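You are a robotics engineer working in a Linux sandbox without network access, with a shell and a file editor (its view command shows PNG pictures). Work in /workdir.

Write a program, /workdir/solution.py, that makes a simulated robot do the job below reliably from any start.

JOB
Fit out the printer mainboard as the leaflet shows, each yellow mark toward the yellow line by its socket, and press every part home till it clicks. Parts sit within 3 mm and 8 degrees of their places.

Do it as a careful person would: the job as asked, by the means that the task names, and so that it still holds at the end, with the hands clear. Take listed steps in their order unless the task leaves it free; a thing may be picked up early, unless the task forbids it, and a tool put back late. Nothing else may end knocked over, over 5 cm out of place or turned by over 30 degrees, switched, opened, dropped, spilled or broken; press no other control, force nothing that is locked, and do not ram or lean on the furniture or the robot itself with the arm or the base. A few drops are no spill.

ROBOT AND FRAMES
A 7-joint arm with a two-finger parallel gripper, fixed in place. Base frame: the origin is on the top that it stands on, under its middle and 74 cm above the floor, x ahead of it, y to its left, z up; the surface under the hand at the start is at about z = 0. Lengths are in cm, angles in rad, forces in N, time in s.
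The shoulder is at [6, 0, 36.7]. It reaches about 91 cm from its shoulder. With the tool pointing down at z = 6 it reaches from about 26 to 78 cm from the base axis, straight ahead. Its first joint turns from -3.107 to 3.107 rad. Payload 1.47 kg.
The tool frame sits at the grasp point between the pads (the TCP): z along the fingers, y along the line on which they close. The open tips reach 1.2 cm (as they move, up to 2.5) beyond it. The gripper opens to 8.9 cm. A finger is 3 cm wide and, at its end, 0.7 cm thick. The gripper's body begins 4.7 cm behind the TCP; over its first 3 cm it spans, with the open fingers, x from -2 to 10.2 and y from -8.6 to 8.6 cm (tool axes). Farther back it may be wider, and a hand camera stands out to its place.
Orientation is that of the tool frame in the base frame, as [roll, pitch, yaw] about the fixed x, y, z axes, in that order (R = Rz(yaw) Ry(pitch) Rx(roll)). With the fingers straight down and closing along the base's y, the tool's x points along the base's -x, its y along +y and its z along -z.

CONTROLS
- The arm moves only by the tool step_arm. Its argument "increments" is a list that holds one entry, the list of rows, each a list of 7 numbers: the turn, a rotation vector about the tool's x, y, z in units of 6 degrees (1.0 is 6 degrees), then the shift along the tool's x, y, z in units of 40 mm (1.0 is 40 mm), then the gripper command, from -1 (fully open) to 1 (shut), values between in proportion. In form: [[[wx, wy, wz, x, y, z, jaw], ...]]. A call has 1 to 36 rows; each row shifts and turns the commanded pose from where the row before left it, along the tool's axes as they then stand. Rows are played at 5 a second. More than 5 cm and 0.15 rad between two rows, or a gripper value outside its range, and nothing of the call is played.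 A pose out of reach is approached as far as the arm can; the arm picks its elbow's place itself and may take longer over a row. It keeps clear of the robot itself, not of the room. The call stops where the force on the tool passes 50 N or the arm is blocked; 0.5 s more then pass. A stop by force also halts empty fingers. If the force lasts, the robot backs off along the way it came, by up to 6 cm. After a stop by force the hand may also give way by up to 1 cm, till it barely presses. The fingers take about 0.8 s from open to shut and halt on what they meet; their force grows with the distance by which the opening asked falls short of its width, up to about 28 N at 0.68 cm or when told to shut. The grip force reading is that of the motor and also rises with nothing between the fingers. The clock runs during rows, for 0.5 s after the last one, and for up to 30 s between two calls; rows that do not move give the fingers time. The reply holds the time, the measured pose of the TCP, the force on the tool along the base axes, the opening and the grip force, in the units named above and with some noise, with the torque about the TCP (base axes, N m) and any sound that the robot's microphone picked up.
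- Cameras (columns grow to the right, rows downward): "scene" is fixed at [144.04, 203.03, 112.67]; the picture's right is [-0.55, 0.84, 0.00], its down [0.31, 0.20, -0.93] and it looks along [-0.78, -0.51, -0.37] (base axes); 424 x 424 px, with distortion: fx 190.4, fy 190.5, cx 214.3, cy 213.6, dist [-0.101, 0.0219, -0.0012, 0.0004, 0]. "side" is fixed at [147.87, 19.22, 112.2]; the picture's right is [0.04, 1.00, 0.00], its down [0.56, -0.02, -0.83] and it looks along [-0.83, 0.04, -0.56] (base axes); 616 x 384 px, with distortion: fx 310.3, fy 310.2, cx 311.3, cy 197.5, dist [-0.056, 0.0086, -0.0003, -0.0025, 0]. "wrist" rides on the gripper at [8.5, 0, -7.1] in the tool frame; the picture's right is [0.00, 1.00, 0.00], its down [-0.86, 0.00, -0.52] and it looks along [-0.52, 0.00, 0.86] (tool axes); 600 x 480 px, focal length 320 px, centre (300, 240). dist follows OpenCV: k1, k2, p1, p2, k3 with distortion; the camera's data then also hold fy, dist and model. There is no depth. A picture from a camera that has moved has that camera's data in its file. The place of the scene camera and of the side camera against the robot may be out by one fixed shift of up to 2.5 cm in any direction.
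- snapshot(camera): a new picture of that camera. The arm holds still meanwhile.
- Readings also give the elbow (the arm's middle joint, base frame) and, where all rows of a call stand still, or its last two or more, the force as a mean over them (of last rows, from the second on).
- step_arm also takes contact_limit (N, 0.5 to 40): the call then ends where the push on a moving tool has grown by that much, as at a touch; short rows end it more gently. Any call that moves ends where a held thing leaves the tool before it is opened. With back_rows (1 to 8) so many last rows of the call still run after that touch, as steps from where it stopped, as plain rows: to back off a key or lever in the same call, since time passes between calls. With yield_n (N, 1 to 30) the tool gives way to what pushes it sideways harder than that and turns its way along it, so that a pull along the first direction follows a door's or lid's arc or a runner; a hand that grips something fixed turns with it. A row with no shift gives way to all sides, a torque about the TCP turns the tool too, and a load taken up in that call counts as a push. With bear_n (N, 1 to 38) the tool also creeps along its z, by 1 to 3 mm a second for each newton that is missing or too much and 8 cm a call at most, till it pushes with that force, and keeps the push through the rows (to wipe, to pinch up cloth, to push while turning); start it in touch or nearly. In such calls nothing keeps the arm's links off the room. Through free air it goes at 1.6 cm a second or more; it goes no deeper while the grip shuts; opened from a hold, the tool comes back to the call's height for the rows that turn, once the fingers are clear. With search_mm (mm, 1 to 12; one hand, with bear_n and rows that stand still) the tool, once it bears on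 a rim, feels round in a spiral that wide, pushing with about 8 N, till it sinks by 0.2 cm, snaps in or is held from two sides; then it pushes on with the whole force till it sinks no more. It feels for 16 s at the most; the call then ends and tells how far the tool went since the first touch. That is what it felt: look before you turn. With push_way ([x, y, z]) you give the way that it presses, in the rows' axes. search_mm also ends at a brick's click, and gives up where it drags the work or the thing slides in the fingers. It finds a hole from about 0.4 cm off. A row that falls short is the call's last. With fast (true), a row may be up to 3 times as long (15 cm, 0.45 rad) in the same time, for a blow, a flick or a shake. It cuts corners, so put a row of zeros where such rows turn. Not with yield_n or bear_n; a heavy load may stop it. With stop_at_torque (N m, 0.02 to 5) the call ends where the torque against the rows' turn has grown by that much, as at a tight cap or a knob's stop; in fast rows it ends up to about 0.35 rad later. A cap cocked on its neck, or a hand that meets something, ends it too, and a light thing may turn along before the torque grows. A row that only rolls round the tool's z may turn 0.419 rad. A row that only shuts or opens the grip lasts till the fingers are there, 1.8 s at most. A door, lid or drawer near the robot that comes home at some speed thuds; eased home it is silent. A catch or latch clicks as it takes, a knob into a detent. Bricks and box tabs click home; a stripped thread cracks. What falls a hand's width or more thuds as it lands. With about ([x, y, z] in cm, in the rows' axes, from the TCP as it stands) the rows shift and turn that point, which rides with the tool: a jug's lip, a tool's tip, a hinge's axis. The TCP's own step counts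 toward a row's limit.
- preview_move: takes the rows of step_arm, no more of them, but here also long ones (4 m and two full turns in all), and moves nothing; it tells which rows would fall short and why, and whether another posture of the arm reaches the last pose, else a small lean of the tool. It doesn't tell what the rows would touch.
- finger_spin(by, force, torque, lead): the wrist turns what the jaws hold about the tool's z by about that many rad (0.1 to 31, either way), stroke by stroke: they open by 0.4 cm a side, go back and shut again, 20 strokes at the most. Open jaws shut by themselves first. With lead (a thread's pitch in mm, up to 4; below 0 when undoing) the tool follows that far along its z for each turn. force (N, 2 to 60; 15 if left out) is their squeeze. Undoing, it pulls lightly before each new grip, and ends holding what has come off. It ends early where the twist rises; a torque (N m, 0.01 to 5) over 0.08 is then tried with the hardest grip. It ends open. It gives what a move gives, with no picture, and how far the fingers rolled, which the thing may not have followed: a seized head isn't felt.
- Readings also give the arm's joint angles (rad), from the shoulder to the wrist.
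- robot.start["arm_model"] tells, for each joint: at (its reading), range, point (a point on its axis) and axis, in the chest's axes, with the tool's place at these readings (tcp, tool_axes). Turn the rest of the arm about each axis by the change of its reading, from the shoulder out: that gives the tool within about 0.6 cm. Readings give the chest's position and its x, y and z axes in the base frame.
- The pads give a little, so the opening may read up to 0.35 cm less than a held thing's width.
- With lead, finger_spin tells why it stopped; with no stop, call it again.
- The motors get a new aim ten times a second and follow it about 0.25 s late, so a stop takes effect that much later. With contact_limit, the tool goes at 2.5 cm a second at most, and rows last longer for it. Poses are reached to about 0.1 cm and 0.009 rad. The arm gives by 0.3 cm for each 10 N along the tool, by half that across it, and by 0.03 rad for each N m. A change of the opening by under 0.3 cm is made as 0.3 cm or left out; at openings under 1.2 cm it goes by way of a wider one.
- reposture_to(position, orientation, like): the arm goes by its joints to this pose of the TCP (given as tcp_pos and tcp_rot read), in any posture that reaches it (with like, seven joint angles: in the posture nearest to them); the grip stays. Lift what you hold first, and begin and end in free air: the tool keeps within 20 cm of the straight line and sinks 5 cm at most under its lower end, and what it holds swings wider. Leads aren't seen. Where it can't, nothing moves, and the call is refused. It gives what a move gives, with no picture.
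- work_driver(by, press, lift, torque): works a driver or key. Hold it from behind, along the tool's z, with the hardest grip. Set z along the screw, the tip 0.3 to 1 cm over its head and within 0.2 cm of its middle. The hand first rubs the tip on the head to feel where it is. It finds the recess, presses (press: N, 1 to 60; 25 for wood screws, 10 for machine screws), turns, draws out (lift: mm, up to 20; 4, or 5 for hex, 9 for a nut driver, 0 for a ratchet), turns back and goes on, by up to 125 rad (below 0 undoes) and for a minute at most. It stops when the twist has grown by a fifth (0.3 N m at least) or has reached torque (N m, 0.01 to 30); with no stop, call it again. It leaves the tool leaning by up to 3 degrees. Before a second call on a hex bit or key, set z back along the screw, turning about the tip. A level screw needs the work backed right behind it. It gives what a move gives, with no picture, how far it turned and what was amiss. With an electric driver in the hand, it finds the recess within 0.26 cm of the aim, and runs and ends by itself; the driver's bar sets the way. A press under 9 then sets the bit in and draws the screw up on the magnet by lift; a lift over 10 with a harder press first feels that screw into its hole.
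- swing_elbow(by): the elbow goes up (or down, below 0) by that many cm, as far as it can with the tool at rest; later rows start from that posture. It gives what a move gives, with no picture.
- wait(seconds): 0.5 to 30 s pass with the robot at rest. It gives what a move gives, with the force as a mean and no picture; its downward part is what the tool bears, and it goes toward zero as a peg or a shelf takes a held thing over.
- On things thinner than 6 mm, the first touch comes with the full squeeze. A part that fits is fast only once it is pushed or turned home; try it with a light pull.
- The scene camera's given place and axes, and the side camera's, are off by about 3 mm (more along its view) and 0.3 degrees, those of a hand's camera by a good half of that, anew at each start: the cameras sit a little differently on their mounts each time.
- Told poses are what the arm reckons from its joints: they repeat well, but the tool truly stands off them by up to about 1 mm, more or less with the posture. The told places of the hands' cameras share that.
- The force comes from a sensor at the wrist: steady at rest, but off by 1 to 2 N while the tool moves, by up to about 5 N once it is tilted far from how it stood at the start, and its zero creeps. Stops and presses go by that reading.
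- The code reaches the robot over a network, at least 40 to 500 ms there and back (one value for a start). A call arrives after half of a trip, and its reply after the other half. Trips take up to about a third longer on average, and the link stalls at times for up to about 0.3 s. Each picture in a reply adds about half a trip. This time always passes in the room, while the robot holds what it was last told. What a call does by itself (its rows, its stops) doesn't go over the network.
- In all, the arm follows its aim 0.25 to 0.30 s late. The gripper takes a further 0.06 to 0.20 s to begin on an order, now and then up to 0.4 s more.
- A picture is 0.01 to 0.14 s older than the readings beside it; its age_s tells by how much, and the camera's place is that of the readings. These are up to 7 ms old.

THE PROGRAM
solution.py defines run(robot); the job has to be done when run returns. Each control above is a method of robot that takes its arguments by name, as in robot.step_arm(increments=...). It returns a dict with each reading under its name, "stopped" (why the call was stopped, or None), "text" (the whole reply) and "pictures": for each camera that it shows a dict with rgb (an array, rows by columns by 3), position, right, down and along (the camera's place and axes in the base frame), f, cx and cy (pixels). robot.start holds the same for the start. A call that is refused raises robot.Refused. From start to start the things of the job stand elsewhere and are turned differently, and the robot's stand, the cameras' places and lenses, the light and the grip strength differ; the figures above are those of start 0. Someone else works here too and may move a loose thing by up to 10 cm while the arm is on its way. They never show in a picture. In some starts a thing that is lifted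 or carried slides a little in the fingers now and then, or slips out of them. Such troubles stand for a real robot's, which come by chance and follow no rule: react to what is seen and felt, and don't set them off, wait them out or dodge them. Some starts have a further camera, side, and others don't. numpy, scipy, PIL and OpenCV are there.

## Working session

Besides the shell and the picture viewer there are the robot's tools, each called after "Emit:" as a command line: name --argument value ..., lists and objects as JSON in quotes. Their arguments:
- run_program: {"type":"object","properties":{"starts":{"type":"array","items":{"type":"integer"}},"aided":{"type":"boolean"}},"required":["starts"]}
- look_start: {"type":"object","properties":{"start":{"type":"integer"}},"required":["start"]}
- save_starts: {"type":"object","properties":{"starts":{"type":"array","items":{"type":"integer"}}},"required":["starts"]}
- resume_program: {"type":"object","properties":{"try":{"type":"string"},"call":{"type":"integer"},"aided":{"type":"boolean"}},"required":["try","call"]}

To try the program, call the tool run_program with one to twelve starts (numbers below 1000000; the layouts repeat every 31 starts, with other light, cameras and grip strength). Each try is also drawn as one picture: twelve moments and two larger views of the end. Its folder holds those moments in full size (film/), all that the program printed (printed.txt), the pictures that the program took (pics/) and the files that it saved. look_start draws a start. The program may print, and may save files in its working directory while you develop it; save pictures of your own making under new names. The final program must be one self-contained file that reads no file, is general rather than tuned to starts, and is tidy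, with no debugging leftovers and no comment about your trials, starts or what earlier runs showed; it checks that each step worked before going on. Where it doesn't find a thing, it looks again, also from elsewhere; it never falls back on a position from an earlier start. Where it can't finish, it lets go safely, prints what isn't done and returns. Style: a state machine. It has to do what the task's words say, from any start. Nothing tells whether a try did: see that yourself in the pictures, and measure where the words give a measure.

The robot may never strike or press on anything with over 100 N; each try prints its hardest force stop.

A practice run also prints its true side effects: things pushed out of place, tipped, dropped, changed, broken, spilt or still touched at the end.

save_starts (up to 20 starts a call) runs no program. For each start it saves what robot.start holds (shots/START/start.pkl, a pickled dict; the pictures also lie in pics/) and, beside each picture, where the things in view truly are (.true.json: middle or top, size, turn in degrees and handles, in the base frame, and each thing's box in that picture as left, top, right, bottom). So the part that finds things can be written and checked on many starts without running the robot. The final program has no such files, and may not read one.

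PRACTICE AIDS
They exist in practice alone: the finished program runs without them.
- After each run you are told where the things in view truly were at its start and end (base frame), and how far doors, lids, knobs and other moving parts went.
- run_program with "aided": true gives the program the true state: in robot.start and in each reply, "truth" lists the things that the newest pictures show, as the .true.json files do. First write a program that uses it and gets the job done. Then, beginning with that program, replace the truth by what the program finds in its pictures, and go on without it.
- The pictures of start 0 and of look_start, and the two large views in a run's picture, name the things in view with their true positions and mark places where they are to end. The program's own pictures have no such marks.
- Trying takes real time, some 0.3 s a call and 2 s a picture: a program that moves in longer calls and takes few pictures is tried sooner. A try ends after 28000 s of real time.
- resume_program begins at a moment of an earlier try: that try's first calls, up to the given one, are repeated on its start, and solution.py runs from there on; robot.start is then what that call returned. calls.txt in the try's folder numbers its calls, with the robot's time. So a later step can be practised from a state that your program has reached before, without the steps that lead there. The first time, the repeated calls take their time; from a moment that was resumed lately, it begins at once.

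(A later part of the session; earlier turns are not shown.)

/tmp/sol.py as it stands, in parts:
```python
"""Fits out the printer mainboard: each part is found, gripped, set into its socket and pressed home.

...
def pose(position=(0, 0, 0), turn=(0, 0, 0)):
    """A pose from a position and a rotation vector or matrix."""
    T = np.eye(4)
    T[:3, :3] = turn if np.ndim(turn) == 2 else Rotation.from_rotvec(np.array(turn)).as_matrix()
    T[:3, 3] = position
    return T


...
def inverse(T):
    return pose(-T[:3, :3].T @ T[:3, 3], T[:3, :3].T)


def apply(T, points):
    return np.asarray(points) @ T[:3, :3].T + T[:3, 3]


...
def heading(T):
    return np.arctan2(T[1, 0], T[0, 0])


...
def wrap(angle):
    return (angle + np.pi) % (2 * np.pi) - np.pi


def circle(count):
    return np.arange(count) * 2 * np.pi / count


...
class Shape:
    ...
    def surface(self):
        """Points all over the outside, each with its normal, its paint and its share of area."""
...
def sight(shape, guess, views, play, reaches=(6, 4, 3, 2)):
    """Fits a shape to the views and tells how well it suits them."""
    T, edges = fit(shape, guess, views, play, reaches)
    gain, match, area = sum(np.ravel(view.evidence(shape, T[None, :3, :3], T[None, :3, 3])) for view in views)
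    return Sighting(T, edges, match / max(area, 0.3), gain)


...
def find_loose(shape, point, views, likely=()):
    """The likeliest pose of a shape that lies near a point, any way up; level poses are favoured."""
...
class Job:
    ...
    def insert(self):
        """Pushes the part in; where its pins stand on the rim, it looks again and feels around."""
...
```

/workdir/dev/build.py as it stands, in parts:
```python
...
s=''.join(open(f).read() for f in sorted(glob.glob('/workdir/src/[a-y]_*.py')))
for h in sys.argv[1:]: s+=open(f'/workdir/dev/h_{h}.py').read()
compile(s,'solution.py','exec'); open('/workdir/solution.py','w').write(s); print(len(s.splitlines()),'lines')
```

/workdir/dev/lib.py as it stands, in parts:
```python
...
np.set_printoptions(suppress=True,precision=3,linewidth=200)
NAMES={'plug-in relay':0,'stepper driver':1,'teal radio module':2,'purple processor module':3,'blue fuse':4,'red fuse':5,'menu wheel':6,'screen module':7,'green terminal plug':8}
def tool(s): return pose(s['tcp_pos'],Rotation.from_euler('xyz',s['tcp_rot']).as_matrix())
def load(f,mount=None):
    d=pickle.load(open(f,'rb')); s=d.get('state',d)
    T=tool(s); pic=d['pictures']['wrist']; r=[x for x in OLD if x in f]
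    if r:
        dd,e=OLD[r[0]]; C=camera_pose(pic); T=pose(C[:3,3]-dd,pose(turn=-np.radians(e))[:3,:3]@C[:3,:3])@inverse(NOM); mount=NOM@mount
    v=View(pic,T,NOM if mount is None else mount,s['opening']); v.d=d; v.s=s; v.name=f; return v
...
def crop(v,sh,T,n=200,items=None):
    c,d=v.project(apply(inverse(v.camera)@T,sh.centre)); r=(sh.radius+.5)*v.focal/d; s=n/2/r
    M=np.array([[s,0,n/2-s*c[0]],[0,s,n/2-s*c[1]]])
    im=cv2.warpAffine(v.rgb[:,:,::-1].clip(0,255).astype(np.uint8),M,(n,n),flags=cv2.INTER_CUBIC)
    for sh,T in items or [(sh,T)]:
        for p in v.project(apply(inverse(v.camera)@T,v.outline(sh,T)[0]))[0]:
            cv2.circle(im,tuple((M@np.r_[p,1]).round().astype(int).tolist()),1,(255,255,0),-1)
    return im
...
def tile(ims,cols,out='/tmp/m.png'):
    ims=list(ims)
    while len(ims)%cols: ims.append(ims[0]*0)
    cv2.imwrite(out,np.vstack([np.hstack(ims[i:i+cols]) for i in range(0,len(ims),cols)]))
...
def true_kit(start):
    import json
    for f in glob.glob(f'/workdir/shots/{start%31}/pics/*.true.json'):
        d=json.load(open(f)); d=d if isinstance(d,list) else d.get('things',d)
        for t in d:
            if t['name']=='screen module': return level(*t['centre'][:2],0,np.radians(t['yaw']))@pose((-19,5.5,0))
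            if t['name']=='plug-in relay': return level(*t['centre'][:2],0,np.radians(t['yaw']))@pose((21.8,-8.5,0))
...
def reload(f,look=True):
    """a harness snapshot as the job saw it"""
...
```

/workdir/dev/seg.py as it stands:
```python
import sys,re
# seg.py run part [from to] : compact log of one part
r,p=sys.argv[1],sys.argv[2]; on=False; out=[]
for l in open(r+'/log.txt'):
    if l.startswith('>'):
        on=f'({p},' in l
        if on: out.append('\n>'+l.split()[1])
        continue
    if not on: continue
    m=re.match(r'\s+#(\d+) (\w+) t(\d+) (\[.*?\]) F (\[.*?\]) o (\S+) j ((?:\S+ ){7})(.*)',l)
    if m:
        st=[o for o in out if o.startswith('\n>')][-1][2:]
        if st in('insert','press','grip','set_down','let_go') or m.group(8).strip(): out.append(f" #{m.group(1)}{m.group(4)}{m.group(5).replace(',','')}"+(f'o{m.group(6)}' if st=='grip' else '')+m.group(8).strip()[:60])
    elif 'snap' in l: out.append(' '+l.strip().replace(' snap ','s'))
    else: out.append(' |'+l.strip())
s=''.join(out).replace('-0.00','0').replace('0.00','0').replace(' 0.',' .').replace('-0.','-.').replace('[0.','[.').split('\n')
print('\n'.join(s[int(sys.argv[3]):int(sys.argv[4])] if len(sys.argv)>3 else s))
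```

```bash
cd /workdir && python3 dev/seg.py runs/011_start5 6 | grep -E '^>(approach|locate|check)' | sed -E 's/\|kit d [^|#]*//g' | cut -c1-330 | head -14
```

```text
>approach |plan socket [7.41 0 3.40] close [ 0 -1  0] tip [-.10 0 .51] lean -0 -0 w 1.01 [1.00 1.00] fall 0 cost .88 #226s31 |sight e0.94 c0.73 g2.9 d [.06 -.09 0 0 0 0] at [15.96 1.51 2.44 0 0 0]
>check #252s33 |sight e0.28 c0.02 g-3.3 d [0 0 0 0 0 0] at [7.41 0 3.40 0 0 0] |sight e0.24 c0.03 g-3.3 d [0 0 0 0 0 0] at [7.41 0 3.70 0 0 0] |sight e0.16 c0.05 g-3.2 d [0 0 0 0 0 0] at [7.41 0 4.00 0 0 0]
>locate #255s34 |loose n1 e1.00 c0.85 g3.9 [4.60 -1.29 2.97] z [-.20 .10 -.98] x [.93 .33 -.15] #258s35 #261s36 #264s37 |loose n3 e0.93 c0.89 g10.4 [4.79 -1.41 3.33] z [0 0 -1.00] x [-.95 -.31 0]
>approach |plan flat [-15.82 -2.00 2.79] close [ 0 -1  0] tip [.05 0 .02] lean -38 52 w 1.64 [1.00 1.00] fall 0 cost 3.48
>locate #282s38 |loose n1 e1.00 c0.83 g3.4 [-18.97 -1.75 1.63] z [0 0 -1.00] x [-1.00 0 0] #286s39 #291s40 #296s41 |loose n3 e0.85 c0.82 g9.5 [-18.86 -1.92 2.19] z [0 0 -1.00] x [-1.00 0 0]
>approach |plan flat [-15.91 -2.15 2.79] close [0 1 0] tip [.24 0 -.27] lean 53 -38 w 1.64 [1.00 1.00] fall 0 cost 3.40
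>locate #317s42 |loose n1 e1.00 c0.79 g3.2 [-16.90 -.21 1.88] z [0 0 -1.00] x [.50 -.87 0] #321s43 #326s44 #331s45 |loose n3 e0.95 c0.82 g9.4 [-16.73 -.31 2.21] z [0 0 -1.00] x [-.49 .87 0]
>approach |plan flat [-15.82 -3.00 2.79] close [ 0 -1  0] tip [-.07 0 .13] lean -30 60 w 1.64 [1.00 1.00] fall 0 cost 3.45
>locate #352s46 |loose n1 e1.00 c0.81 g3.3 [-19.10 -2.87 1.45] z [0 0 -1.00] x [1.00 -.01 0] #356s47 #361s48 #366s49 |loose n3 e0.88 c0.84 g9.6 [-18.96 -3.08 2.20] z [0 0 -1.00] x [-1.00 .01 0]
>approach |plan flat [-15.91 -2.15 2.79] close [0 1 0] tip [.24 0 -.27] lean 53 -38 w 1.64 [1.00 1.00] fall 0 cost 3.40
>locate #387s50 |loose n1 e0.98 c0.81 g3.2 [-16.99 -.17 1.49] z [0 0 -1.00] x [-.51 .86 0] #391s51 #396s52 #401s53 |loose n3 e0.97 c0.83 g9.6 [-16.83 -.39 2.21] z [0 0 -1.00] x [.50 -.87 0]
>approach |plan flat [-16.00 -2.17 2.79] close [0 1 0] tip [.09 0 .14] lean -30 60 w 1.64 [1.00 1.00] fall 0 cost 3.42
>locate #422s54 |loose n1 e1.00 c0.75 g3.3 [-16.22 .98 1.60] z [.03 .08 -1.00] x [.01 -1.00 -.08] #426s55 #431s56 #436s57 |loose n3 e0.88 c0.81 g9.2 [-16.04 .78 2.21] z [0 0 -1.00] x [.01 -1.00 0]
>approach |plan flat [-15.91 -2.15 2.79] close [ 0 -1  0] tip [-.44 0 -.48] lean 60 -30 w 1.64 [1.00 1.00] fall 0 cost 3.37
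```

```bash
cd /workdir && for s in 8 1 7 6; do echo == $s; grep -n -B4 -A12 -m2 "Slipped" runs/011_start$s/log.txt | grep -v -E "kit d|snap|wait|repo" | sed -E 's/ j( -?[0-9.]+){7}//' | cut -c1-230 | head -22; done
```

```text
== 8
108-   #70 step t122 [27.67 1.72 5.63] F [-0.2, -0.2, 0.2] o 1.23  
109-> carry (1, 'stepper driver') cpu48
110-   #71 step t124 [27.68 1.69 9.80] F [0.0, -0.1, -0.4] o 1.23  
111-   #72 step t127 [-2.40 4.94 9.84] F [-0.1, 0.2, -0.2] o 0.0 stopped in row 11: the held thing left the tool; the commanded pose is now the measured one {'stopped in row 11': 'the held thing left the tool; the commanded pose i
112:!! Slipped()
113-> after_slip (1, 'stepper driver') cpu48
114-   #73 step t128 [-2.38 4.92 9.82] F [-0.2, 0.3, -0.5] o 2.28  
115-> locate (1, 'stepper driver') cpu48
116-   #74 step t129 [-2.37 4.96 13.03] F [0.4, 0.1, -0.1] o 6.99  
121-  loose n1 e0.71 c0.83 g2.1 [-7.37 13.76 0.86] z [-0.88 -0.48 0.04] x [0.31 -0.64 -0.70]
123-   #79 step t137 [-6.76 12.46 10.69] F [-0.1, 0.2, 0.1] o 6.99  
== 1
804-   #486 step t746 [-27.67 -5.59 5.18] F [-0.3, -0.5, -0.2] o 1.25  
805-> carry (12, 'terminal plug') cpu77
806-   #487 step t748 [-27.61 -5.66 9.21] F [-0.3, -0.8, -0.6] o 1.25  
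807-   #488 step t750 [-17.03 0.12 9.32] F [-0.2, -0.9, -0.7] o 0.0 stopped in row 5: the held thing left the tool; the commanded pose is now the measured one {'stopped in row 5': 'the held thing left the tool; the commanded pose 
808:!! Slipped()
809-> after_slip (12, 'terminal plug') cpu77
810-   #489 step t751 [-17.02 0.10 9.28] F [-0.2, -1.0, -0.7] o 2.2  
811-> locate (12, 'terminal plug') cpu77
812-   #490 step t753 [-17.05 0.14 12.98] F [0.1, -0.3, -0.6] o 6.96  
817-  loose n1 e1.00 c0.73 g2.0 [-17.26 -3.42 1.62] z [0.09 1.00 -0.00] x [-1.00 0.09 0.00]
819-   #495 step t763 [-17.41 -2.92 12.20] F [-0.6, -0.1, -0.5] o 6.96  
== 7
== 6
121-   #79 step t145 [-5.66 6.93 5.46] F [0.4, 0.2, 0.1] o 1.56  
122-> carry (0, 'relay') cpu52
123-   #80 step t146 [-5.66 7.00 8.98] F [0.5, 0.4, -0.3] o 1.56  
124-   #81 step t149 [-15.03 -0.75 8.94] F [0.2, 0.4, -0.5] o 0.0 stopped in row 10: the held thing left the tool; the commanded pose is now the measured one {'stopped in row 10': 'the held thing left the tool; the commanded pose 
125:!! Slipped()
126-> after_slip (0, 'relay') cpu52
127-   #82 step t150 [-15.01 -0.74 8.93] F [0.2, 0.1, -0.4] o 2.48  
128-> locate (0, 'relay') cpu52
129-   #83 step t151 [-15.01 -0.67 12.96] F [0.2, 0.2, -0.3] o 6.92  
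134-  loose n1 e1.00 c0.94 g3.1 [-12.90 -1.98 1.97] z [0.77 -0.62 0.12] x [0.63 0.78 -0.00]
136-   #88 step t159 [-12.73 -2.41 12.17] F [0.1, 0.1, -0.2] o 6.92  
```

```bash
cd /workdir && cat > /tmp/l.py <<'EOF'
import sys; sys.path.insert(0,'/workdir/dev')
from lib import *
import json
names=set()
for s in range(31):
    K=true_kit(s); out={}
    for f in glob.glob(f'/workdir/shots/{s}/pics/*.true.json'):
        d=json.load(open(f)); d=d if isinstance(d,list) else d.get('things',d)
        for t in d:
            if t['name'] not in NAMES and t['name'] not in('printer mainboard','mainboard kit board') or t['name']=='menu wheel':
                c=t.get('centre') or t.get('top'); 
                out[t['name']]=(apply(inverse(K),c).round(0).astype(int).tolist(), round(np.degrees(wrap(np.radians(t.get('yaw',0))-heading(K)))))
                if t['name'] not in names: names.add(t['name']); print({k:v for k,v in t.items() if k!='box'})
    print(s,K[:2,3].round(0),round(np.degrees(heading(K))),' '.join(f'{k[-7:]}{v[0]}'+(str(v[1]) if 'leaf' in k else '') for k,v in out.items()).replace(', ',','))
EOF
python3 /tmp/l.py
```

```text
{'name': 'menu wheel', 'centre': [22.1, -9.9, 0.8], 'size': [1.8, 1.8, 1.5], 'yaw': 53.0, 'tilt': 0, 'foot_top_z': [0.0, 1.5]}
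0 [ 46. -24.] -180 u wheel[24,-14,1]
1 [ 46. -29.] -180 
{'name': 'mainboard leaflet', 'centre': [49.5, -55.3, 13.3], 'size': [42.0, 19.3, 26.5], 'yaw': -180.0, 'tilt': 0, 'foot_top_z': [0.0, 26.5]}
{'name': 'gift tray', 'centre': [46.0, -28.0, -17.5], 'size': [24.4, 34.4, 3.0], 'yaw': -180.0, 'tilt': 0, 'foot_top_z': [-19.0, -16.0]}
2 [ 46. -29.] -180 leaflet[-3,26,13]0 ft tray[0,-1,-18]
3 [ 41. -29.] -180 u wheel[24,-13,1] leaflet[7,24,13]-1
4 [ 41. -29.] -180 u wheel[20,-13,1] leaflet[10,26,13]-1
5 [31. 44.] 90 u wheel[15,-14,1]
6 [ 44. -31.] 0 u wheel[20,-16,1] leaflet[3,26,13]2 ft tray[0,-1,-18]
7 [ 46. -24.] -180 u wheel[17,-12,1] leaflet[6,26,13]-1
8 [ 41. -24.] -180 
9 [53.  9.] 45 u wheel[20,-12,1]
10 [ 44. -31.] 0 u wheel[17,-11,1] leaflet[2,25,13]0
11 [ 44. -31.] 0 u wheel[21,-15,1]
12 [53.  9.] 45 u wheel[22,-11,1] leaflet[-1,26,13]0
13 [ 41. -19.] -180 
14 [ 46. -29.] -180 u wheel[17,-11,1]
15 [ 36. -24.] -180 
16 [ 41. -24.] -180 leaflet[5,26,13]3
17 [ 41. -24.] -180 leaflet[2,24,13]0
18 [53.  9.] 45 u wheel[15,-11,1]
19 [53.  9.] 45 u wheel[24,-9,2] leaflet[-7,25,13]-2
20 [ 46. -19.] -180 u wheel[15,-13,1] leaflet[0,26,13]5
21 [ 41. -29.] -180 leaflet[-2,24,13]-1
22 [ 36. -29.] -180 u wheel[18,-9,2] leaflet[3,25,13]1
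23 [ 46. -24.] -180 u wheel[27,-3,2] leaflet[3,25,13]1Traceback (most recent call last):
  File "/tmp/l.py", line 14, in <module>
    print(s,K[:2,3].round(0),round(np.degrees(heading(K))),' '.join(f'{k[-7:]}{v[0]}'+(str(v[1]) if 'leaf' in k else '') for k,v in out.items()).replace(', ',','))
            ~^^^^^^
TypeError: 'NoneType' object is not subscriptable
```

View /workdir/runs/011_start8/film.png

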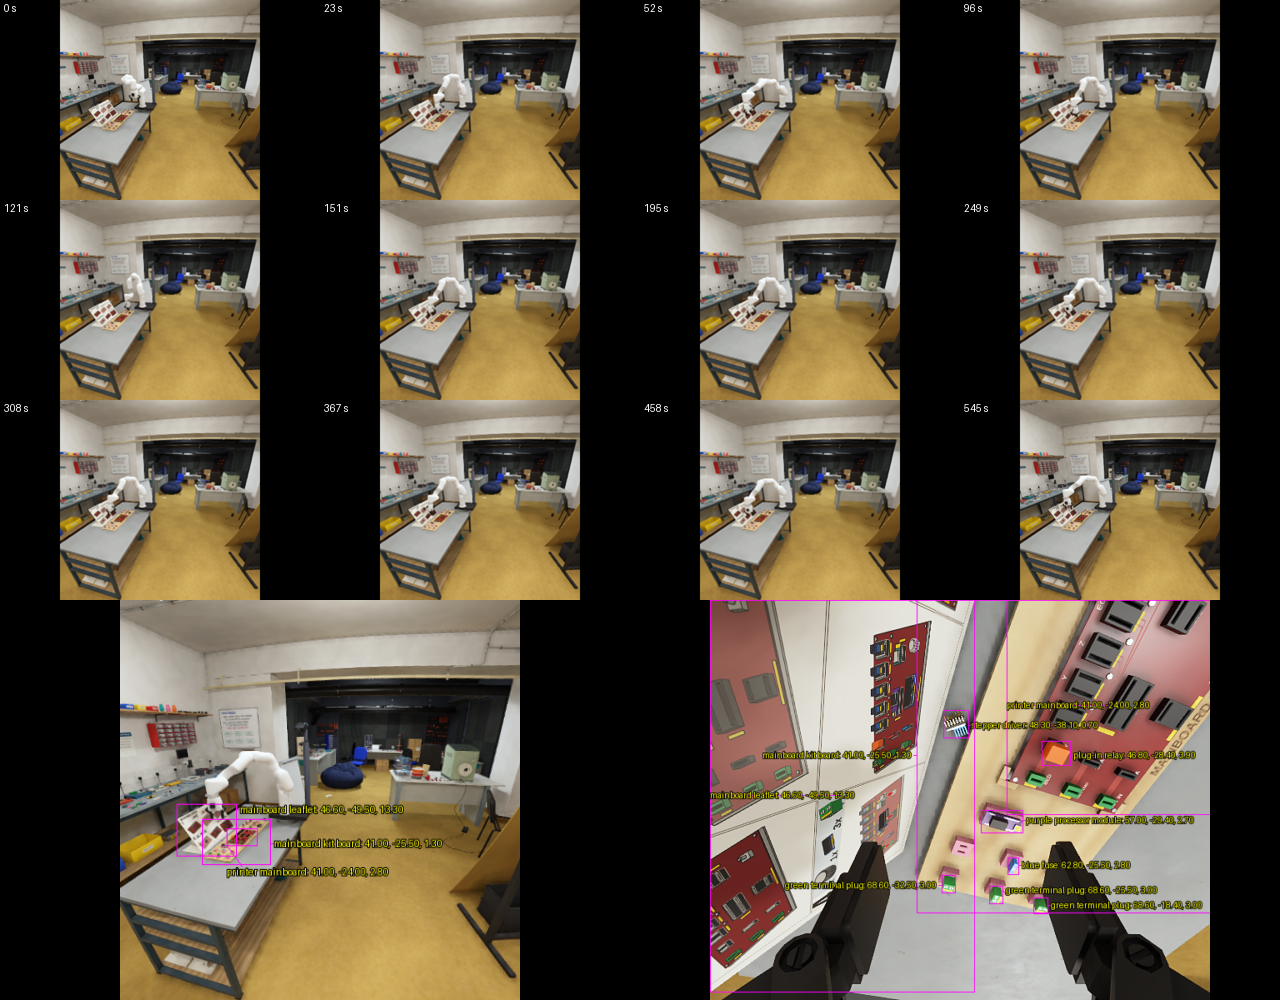

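```bash
cd /workdir && grep -E "plan|left the|loose n3|^> (set_down|insert)" runs/011_start6/log.txt | sed -E 's/ j( -?[0-9.]+){7}//' | cut -c1-125 | head -24; grep -B3 -A14 "left the" runs/011_start7/log.txt | grep -E "step|loose" | sed -E 's/ j( -?[0-9.]+){7}//' | cut -c1-125; python3 dev/sum.py runs/011_start{1,7,26} | sed -E 's/ h-?\.[01][0-9]//g'
```

```text
  plan socket [-5.82 4.36 3.39] close [-1  0  0] tip [-0.00 0.00 0.25] lean 0 0 w 1.53 [1.00 1.00] fall 0.00 cost 0.47
> insert (0, 'relay') cpu43
  loose n3 e0.71 c0.83 g9.3 [-5.65 6.09 3.59] z [0.03 0.97 -0.23] x [-1.00 0.03 -0.01]
  plan flat [-15.58 -2.25 2.33] close [-1  0  0] tip [0.00 0.50 1.23] lean 6 -8 w 1.53 [1.00 1.00] fall 0.00 cost 0.73
   #81 step t149 [-15.03 -0.75 8.94] F [0.2, 0.4, -0.5] o 0.0 stopped in row 10: the held thing left the tool; the commanded 
  loose n3 e0.98 c0.93 g10.7 [-12.51 -2.23 1.83] z [0.00 -0.00 1.00] x [0.61 0.79 0.00]
  plan socket [-5.65 4.36 3.40] close [-1  0  0] tip [0.00 1.00 0.37] lean -0 -0 w 1.53 [1.00 1.00] fall 0.00 cost 0.71
  loose n3 e0.96 c0.92 g10.5 [-12.90 -2.44 1.82] z [0.00 0.00 1.00] x [0.61 0.79 -0.00]
  plan socket [-5.86 4.33 3.39] close [-1  0  0] tip [0.00 0.83 0.59] lean -8 -7 w 1.53 [1.00 1.00] fall 0.00 cost 0.80
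  loose n3 e0.98 c0.93 g10.7 [-13.02 -2.74 1.81] z [0.00 0.00 1.00] x [0.61 0.80 -0.00]
  plan socket [-5.83 4.31 3.38] close [-1  0  0] tip [-0.00 -0.60 0.37] lean 0 0 w 1.53 [1.00 1.00] fall 0.00 cost 0.75
  loose n3 e1.00 c0.93 g10.6 [-13.18 -3.04 1.81] z [0.00 0.00 1.00] x [-0.60 -0.80 0.00]
  plan socket [-5.85 4.32 3.38] close [-1  0  0] tip [-0.00 0.37 0.49] lean 7 8 w 1.53 [1.00 1.00] fall 0.00 cost 0.75
  loose n3 e0.96 c0.93 g10.7 [-13.18 -3.23 1.84] z [0.00 -0.00 1.00] x [-0.59 -0.81 0.00]
  plan socket [-5.61 4.38 3.42] close [ 0 -1  0] tip [0.60 -0.00 0.37] lean 0 -0 w 1.87 [1.00 1.00] fall 0.00 cost 0.65
> insert (0, 'relay') cpu79
!! no plan
!! no plan
!! no plan
!! no plan
!! no plan
!! no plan
!! no plan
== runs/011_start1
 seek_kit |0: -.04* |1: .02* |2: T[-.03 -.06 .28]1! RIM.28 T[.06 -.03 .45]1 h.32! RIM1.06 T[-.34 -.00 -.06]1 h-.36! RIM.54 -.00* |3: .06* |4: T[.07 -.06 .24]0 h-.31! RIM.13 T[.03 -.03 .45]0 h.34! RIM1.12 T[-.26 -.04 -.08]0 h-.40! RIM.58 -.06* |5: .04* |6: -.07* |7: .27 press -.02* |8: -.09* |9: -.08* |10: locate RIM.83 !! KitMoved() seek_kit -.08* |11: -.03* |12: !! Slipped() after_slip locate .23 locate -.03* |13: -.07* |14: -.03* review t979
== runs/011_start7
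 seek_kit |0: -.10* |1: .01* |2: .05* |3: .04* |4: .03* |5: .08* |6: -.07* |7: .34 press RIM.53 .40 press RIM.49 locate .46 press RIM.44 locate .40 locate -.09* |8: -.11* |9: -.08* locate |10: locate locate -.00* |11: .53 locate h-.21! .33 locate .49 locate! RIM.51 RIM.61 RIM.59 -.05* |12: -.08* |13: -.07* |14: .38 locate h.20! RIM.85! .11 locate -.04* review t1242
== runs/011_start26
 seek_kit |0: -.06* |1: .02* |2: .06* |3: .05* |4: .02* |5: .06* |6: RIM.54 -.16* |7: -.03* |8:? -.11* |9:? -.09* locate |10: locate set_down locate locate set_down locate -.04* |11: -.05* |12: -.02* |13: h.22! .17* locate |14: -.08* review t812
```

```bash
cd /workdir && cat /tmp/t8.py; ls runs/011_start6/*.pkl | sed 's/.*\///' | tr '\n' ' ' | cut -c1-900
```

```text
import sys; sys.path.insert(0,'dev')
from lib import *
class R: pass
for st in (0,5,6,9,4):
    r=R(); r.start=pickle.load(open(f'shots/{st}/start.pkl','rb')); J=Job(r); J.kit=true_kit(st); J.note_board(J.kit)
    for p,(k,x,y,a) in zip([p for p in J.parts if p.kind.foam],RESTS):
        p.place=level(x,y,FOAM_TOP,np.radians(a)); p.foams=[p.place]; J.foams.append((foam_shape(p.kind),p.place))
    out=[]
    for p in J.parts:
        J.part=p
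        if not p.kind.foam: p.place=level(14,-14,1.52)@pose(turn=(np.pi,0,0))
        for _ in range(4):
            t=time.time(); m=J.planner().next_move(p)
            if not m: out.append('NONE'); break
            a,b=p.place@m.spin@m.grasp,m.goal.place@m.grasp
            if st==0 or not p.kind.foam: out.append(f"{p.kind.name[:5]} {m.goal.what} tip{apply(m.grasp,(0,0,fingertip(m.width))).round(2)} lean{np.degrees(np.arcsin([a[2,0],b[2,0]])).round()} w{m.width:.2f} fall{m.fall:.2f} c{m.cost:.1f} {time.time()-t:.1f}s")
            p.place=m.goal.place
            if m.goal.what=='socket': break
            T=settled(p.kind.shape,p.place)[0]; J.note_place(J.kit@raised(T,1.4-apply(T,p.kind.shape.surface[0])[:,2].min()))
    print(st,*out,sep='\n  ')
s001_seek_kit.pkl s002_calibrate.pkl s003_calibrate.pkl s004_calibrate.pkl s005_calibrate.pkl s006_survey.pkl s007_survey.pkl s008_survey.pkl s009_survey.pkl s010_survey.pkl s011_survey.pkl s012_approach.pkl s013_align.pkl s014_check.pkl s015_locate.pkl s016_locate.pkl s017_locate.pkl s018_locate.pkl s019_locate.pkl s020_locate.pkl s021_locate.pkl s022_locate.pkl s023_approach.pkl s024_locate.pkl s025_locate.pkl s026_locate.pkl s027_locate.pkl s028_approach.pkl s029_locate.pkl s030_locate.pkl s031_locate.pkl s032_locate.pkl s033_approach.pkl s034_locate.pkl s035_locate.pkl s036_locate.pkl s037_locate.pkl s038_approach.pkl s039_locate.pkl s040_locate.pkl s041_locate.pkl s042_locate.pkl s043_approach.pkl s044_align.pkl s045_check.pkl s046_check.pkl s047_locate.pkl s048_locate.pkl s049_locate.pkl s050_locate.pkl s051_locate.pkl s052_locate.pkl s053_locate.pkl s054_locate.pkl s055_locate.pkl
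```

```bash
cd /workdir && cat > /tmp/r.py <<'EOF'
import sys; sys.path.insert(0,'/workdir/dev')
from lib import *
ims=[]
for run,ns,pt in (('011_start6',(20,21,22),(-12.5,-2.2,2.1)),('011_start6',(16,17,18),(-5.65,6.09,3.59))):
    vs=[reload(glob.glob(f'runs/{run}/s{n:03}*')[0]) for n in ns]; sh=vs[0].kind.shape
    s=find_loose(sh,apply(vs[0].kit,pt),vs); c=np.array([0,0,.765])
    for a in circle(4):
        q=sight(sh,s.place@pose(c)@pose(turn=(0,a,0))@pose(-c),vs,(.2,.2,.2,.02,.02,.02),(4,3,2)); print(round(a,1),'%.2f %.2f %.2f'%(q.edges,q.colours,q.gain),apply(q.place,sh.surface[0])[:,2].min().round(2),(inverse(vs[0].kit)@q.place)[:3,2])
    ims+=[crop(v,sh,s.place,260,items=[(sh,pose((0,0,99)))]) for v in vs]
tile(ims,3)
EOF
python3 /tmp/r.py
```

```text
0.0 0.94 0.93 10.62 0.76 [0.002 0.    1.   ]
1.6 0.63 0.85 9.64 1.32 [ 0.611  0.792 -0.002]
3.1 0.45 0.86 9.77 1.33 [-0.003 -0.    -1.   ]
4.7 0.85 0.84 10.46 1.34 [-0.612 -0.791  0.001]
0.0 0.69 0.84 9.39 2.44 [ 0.035  0.973 -0.229]
1.6 0.58 0.81 8.09 2.43 [ 0.999 -0.034  0.011]
3.1 0.71 0.83 8.47 2.43 [-0.035 -0.973  0.228]
4.7 0.58 0.81 8.12 2.43 [-0.999  0.033 -0.013]
```

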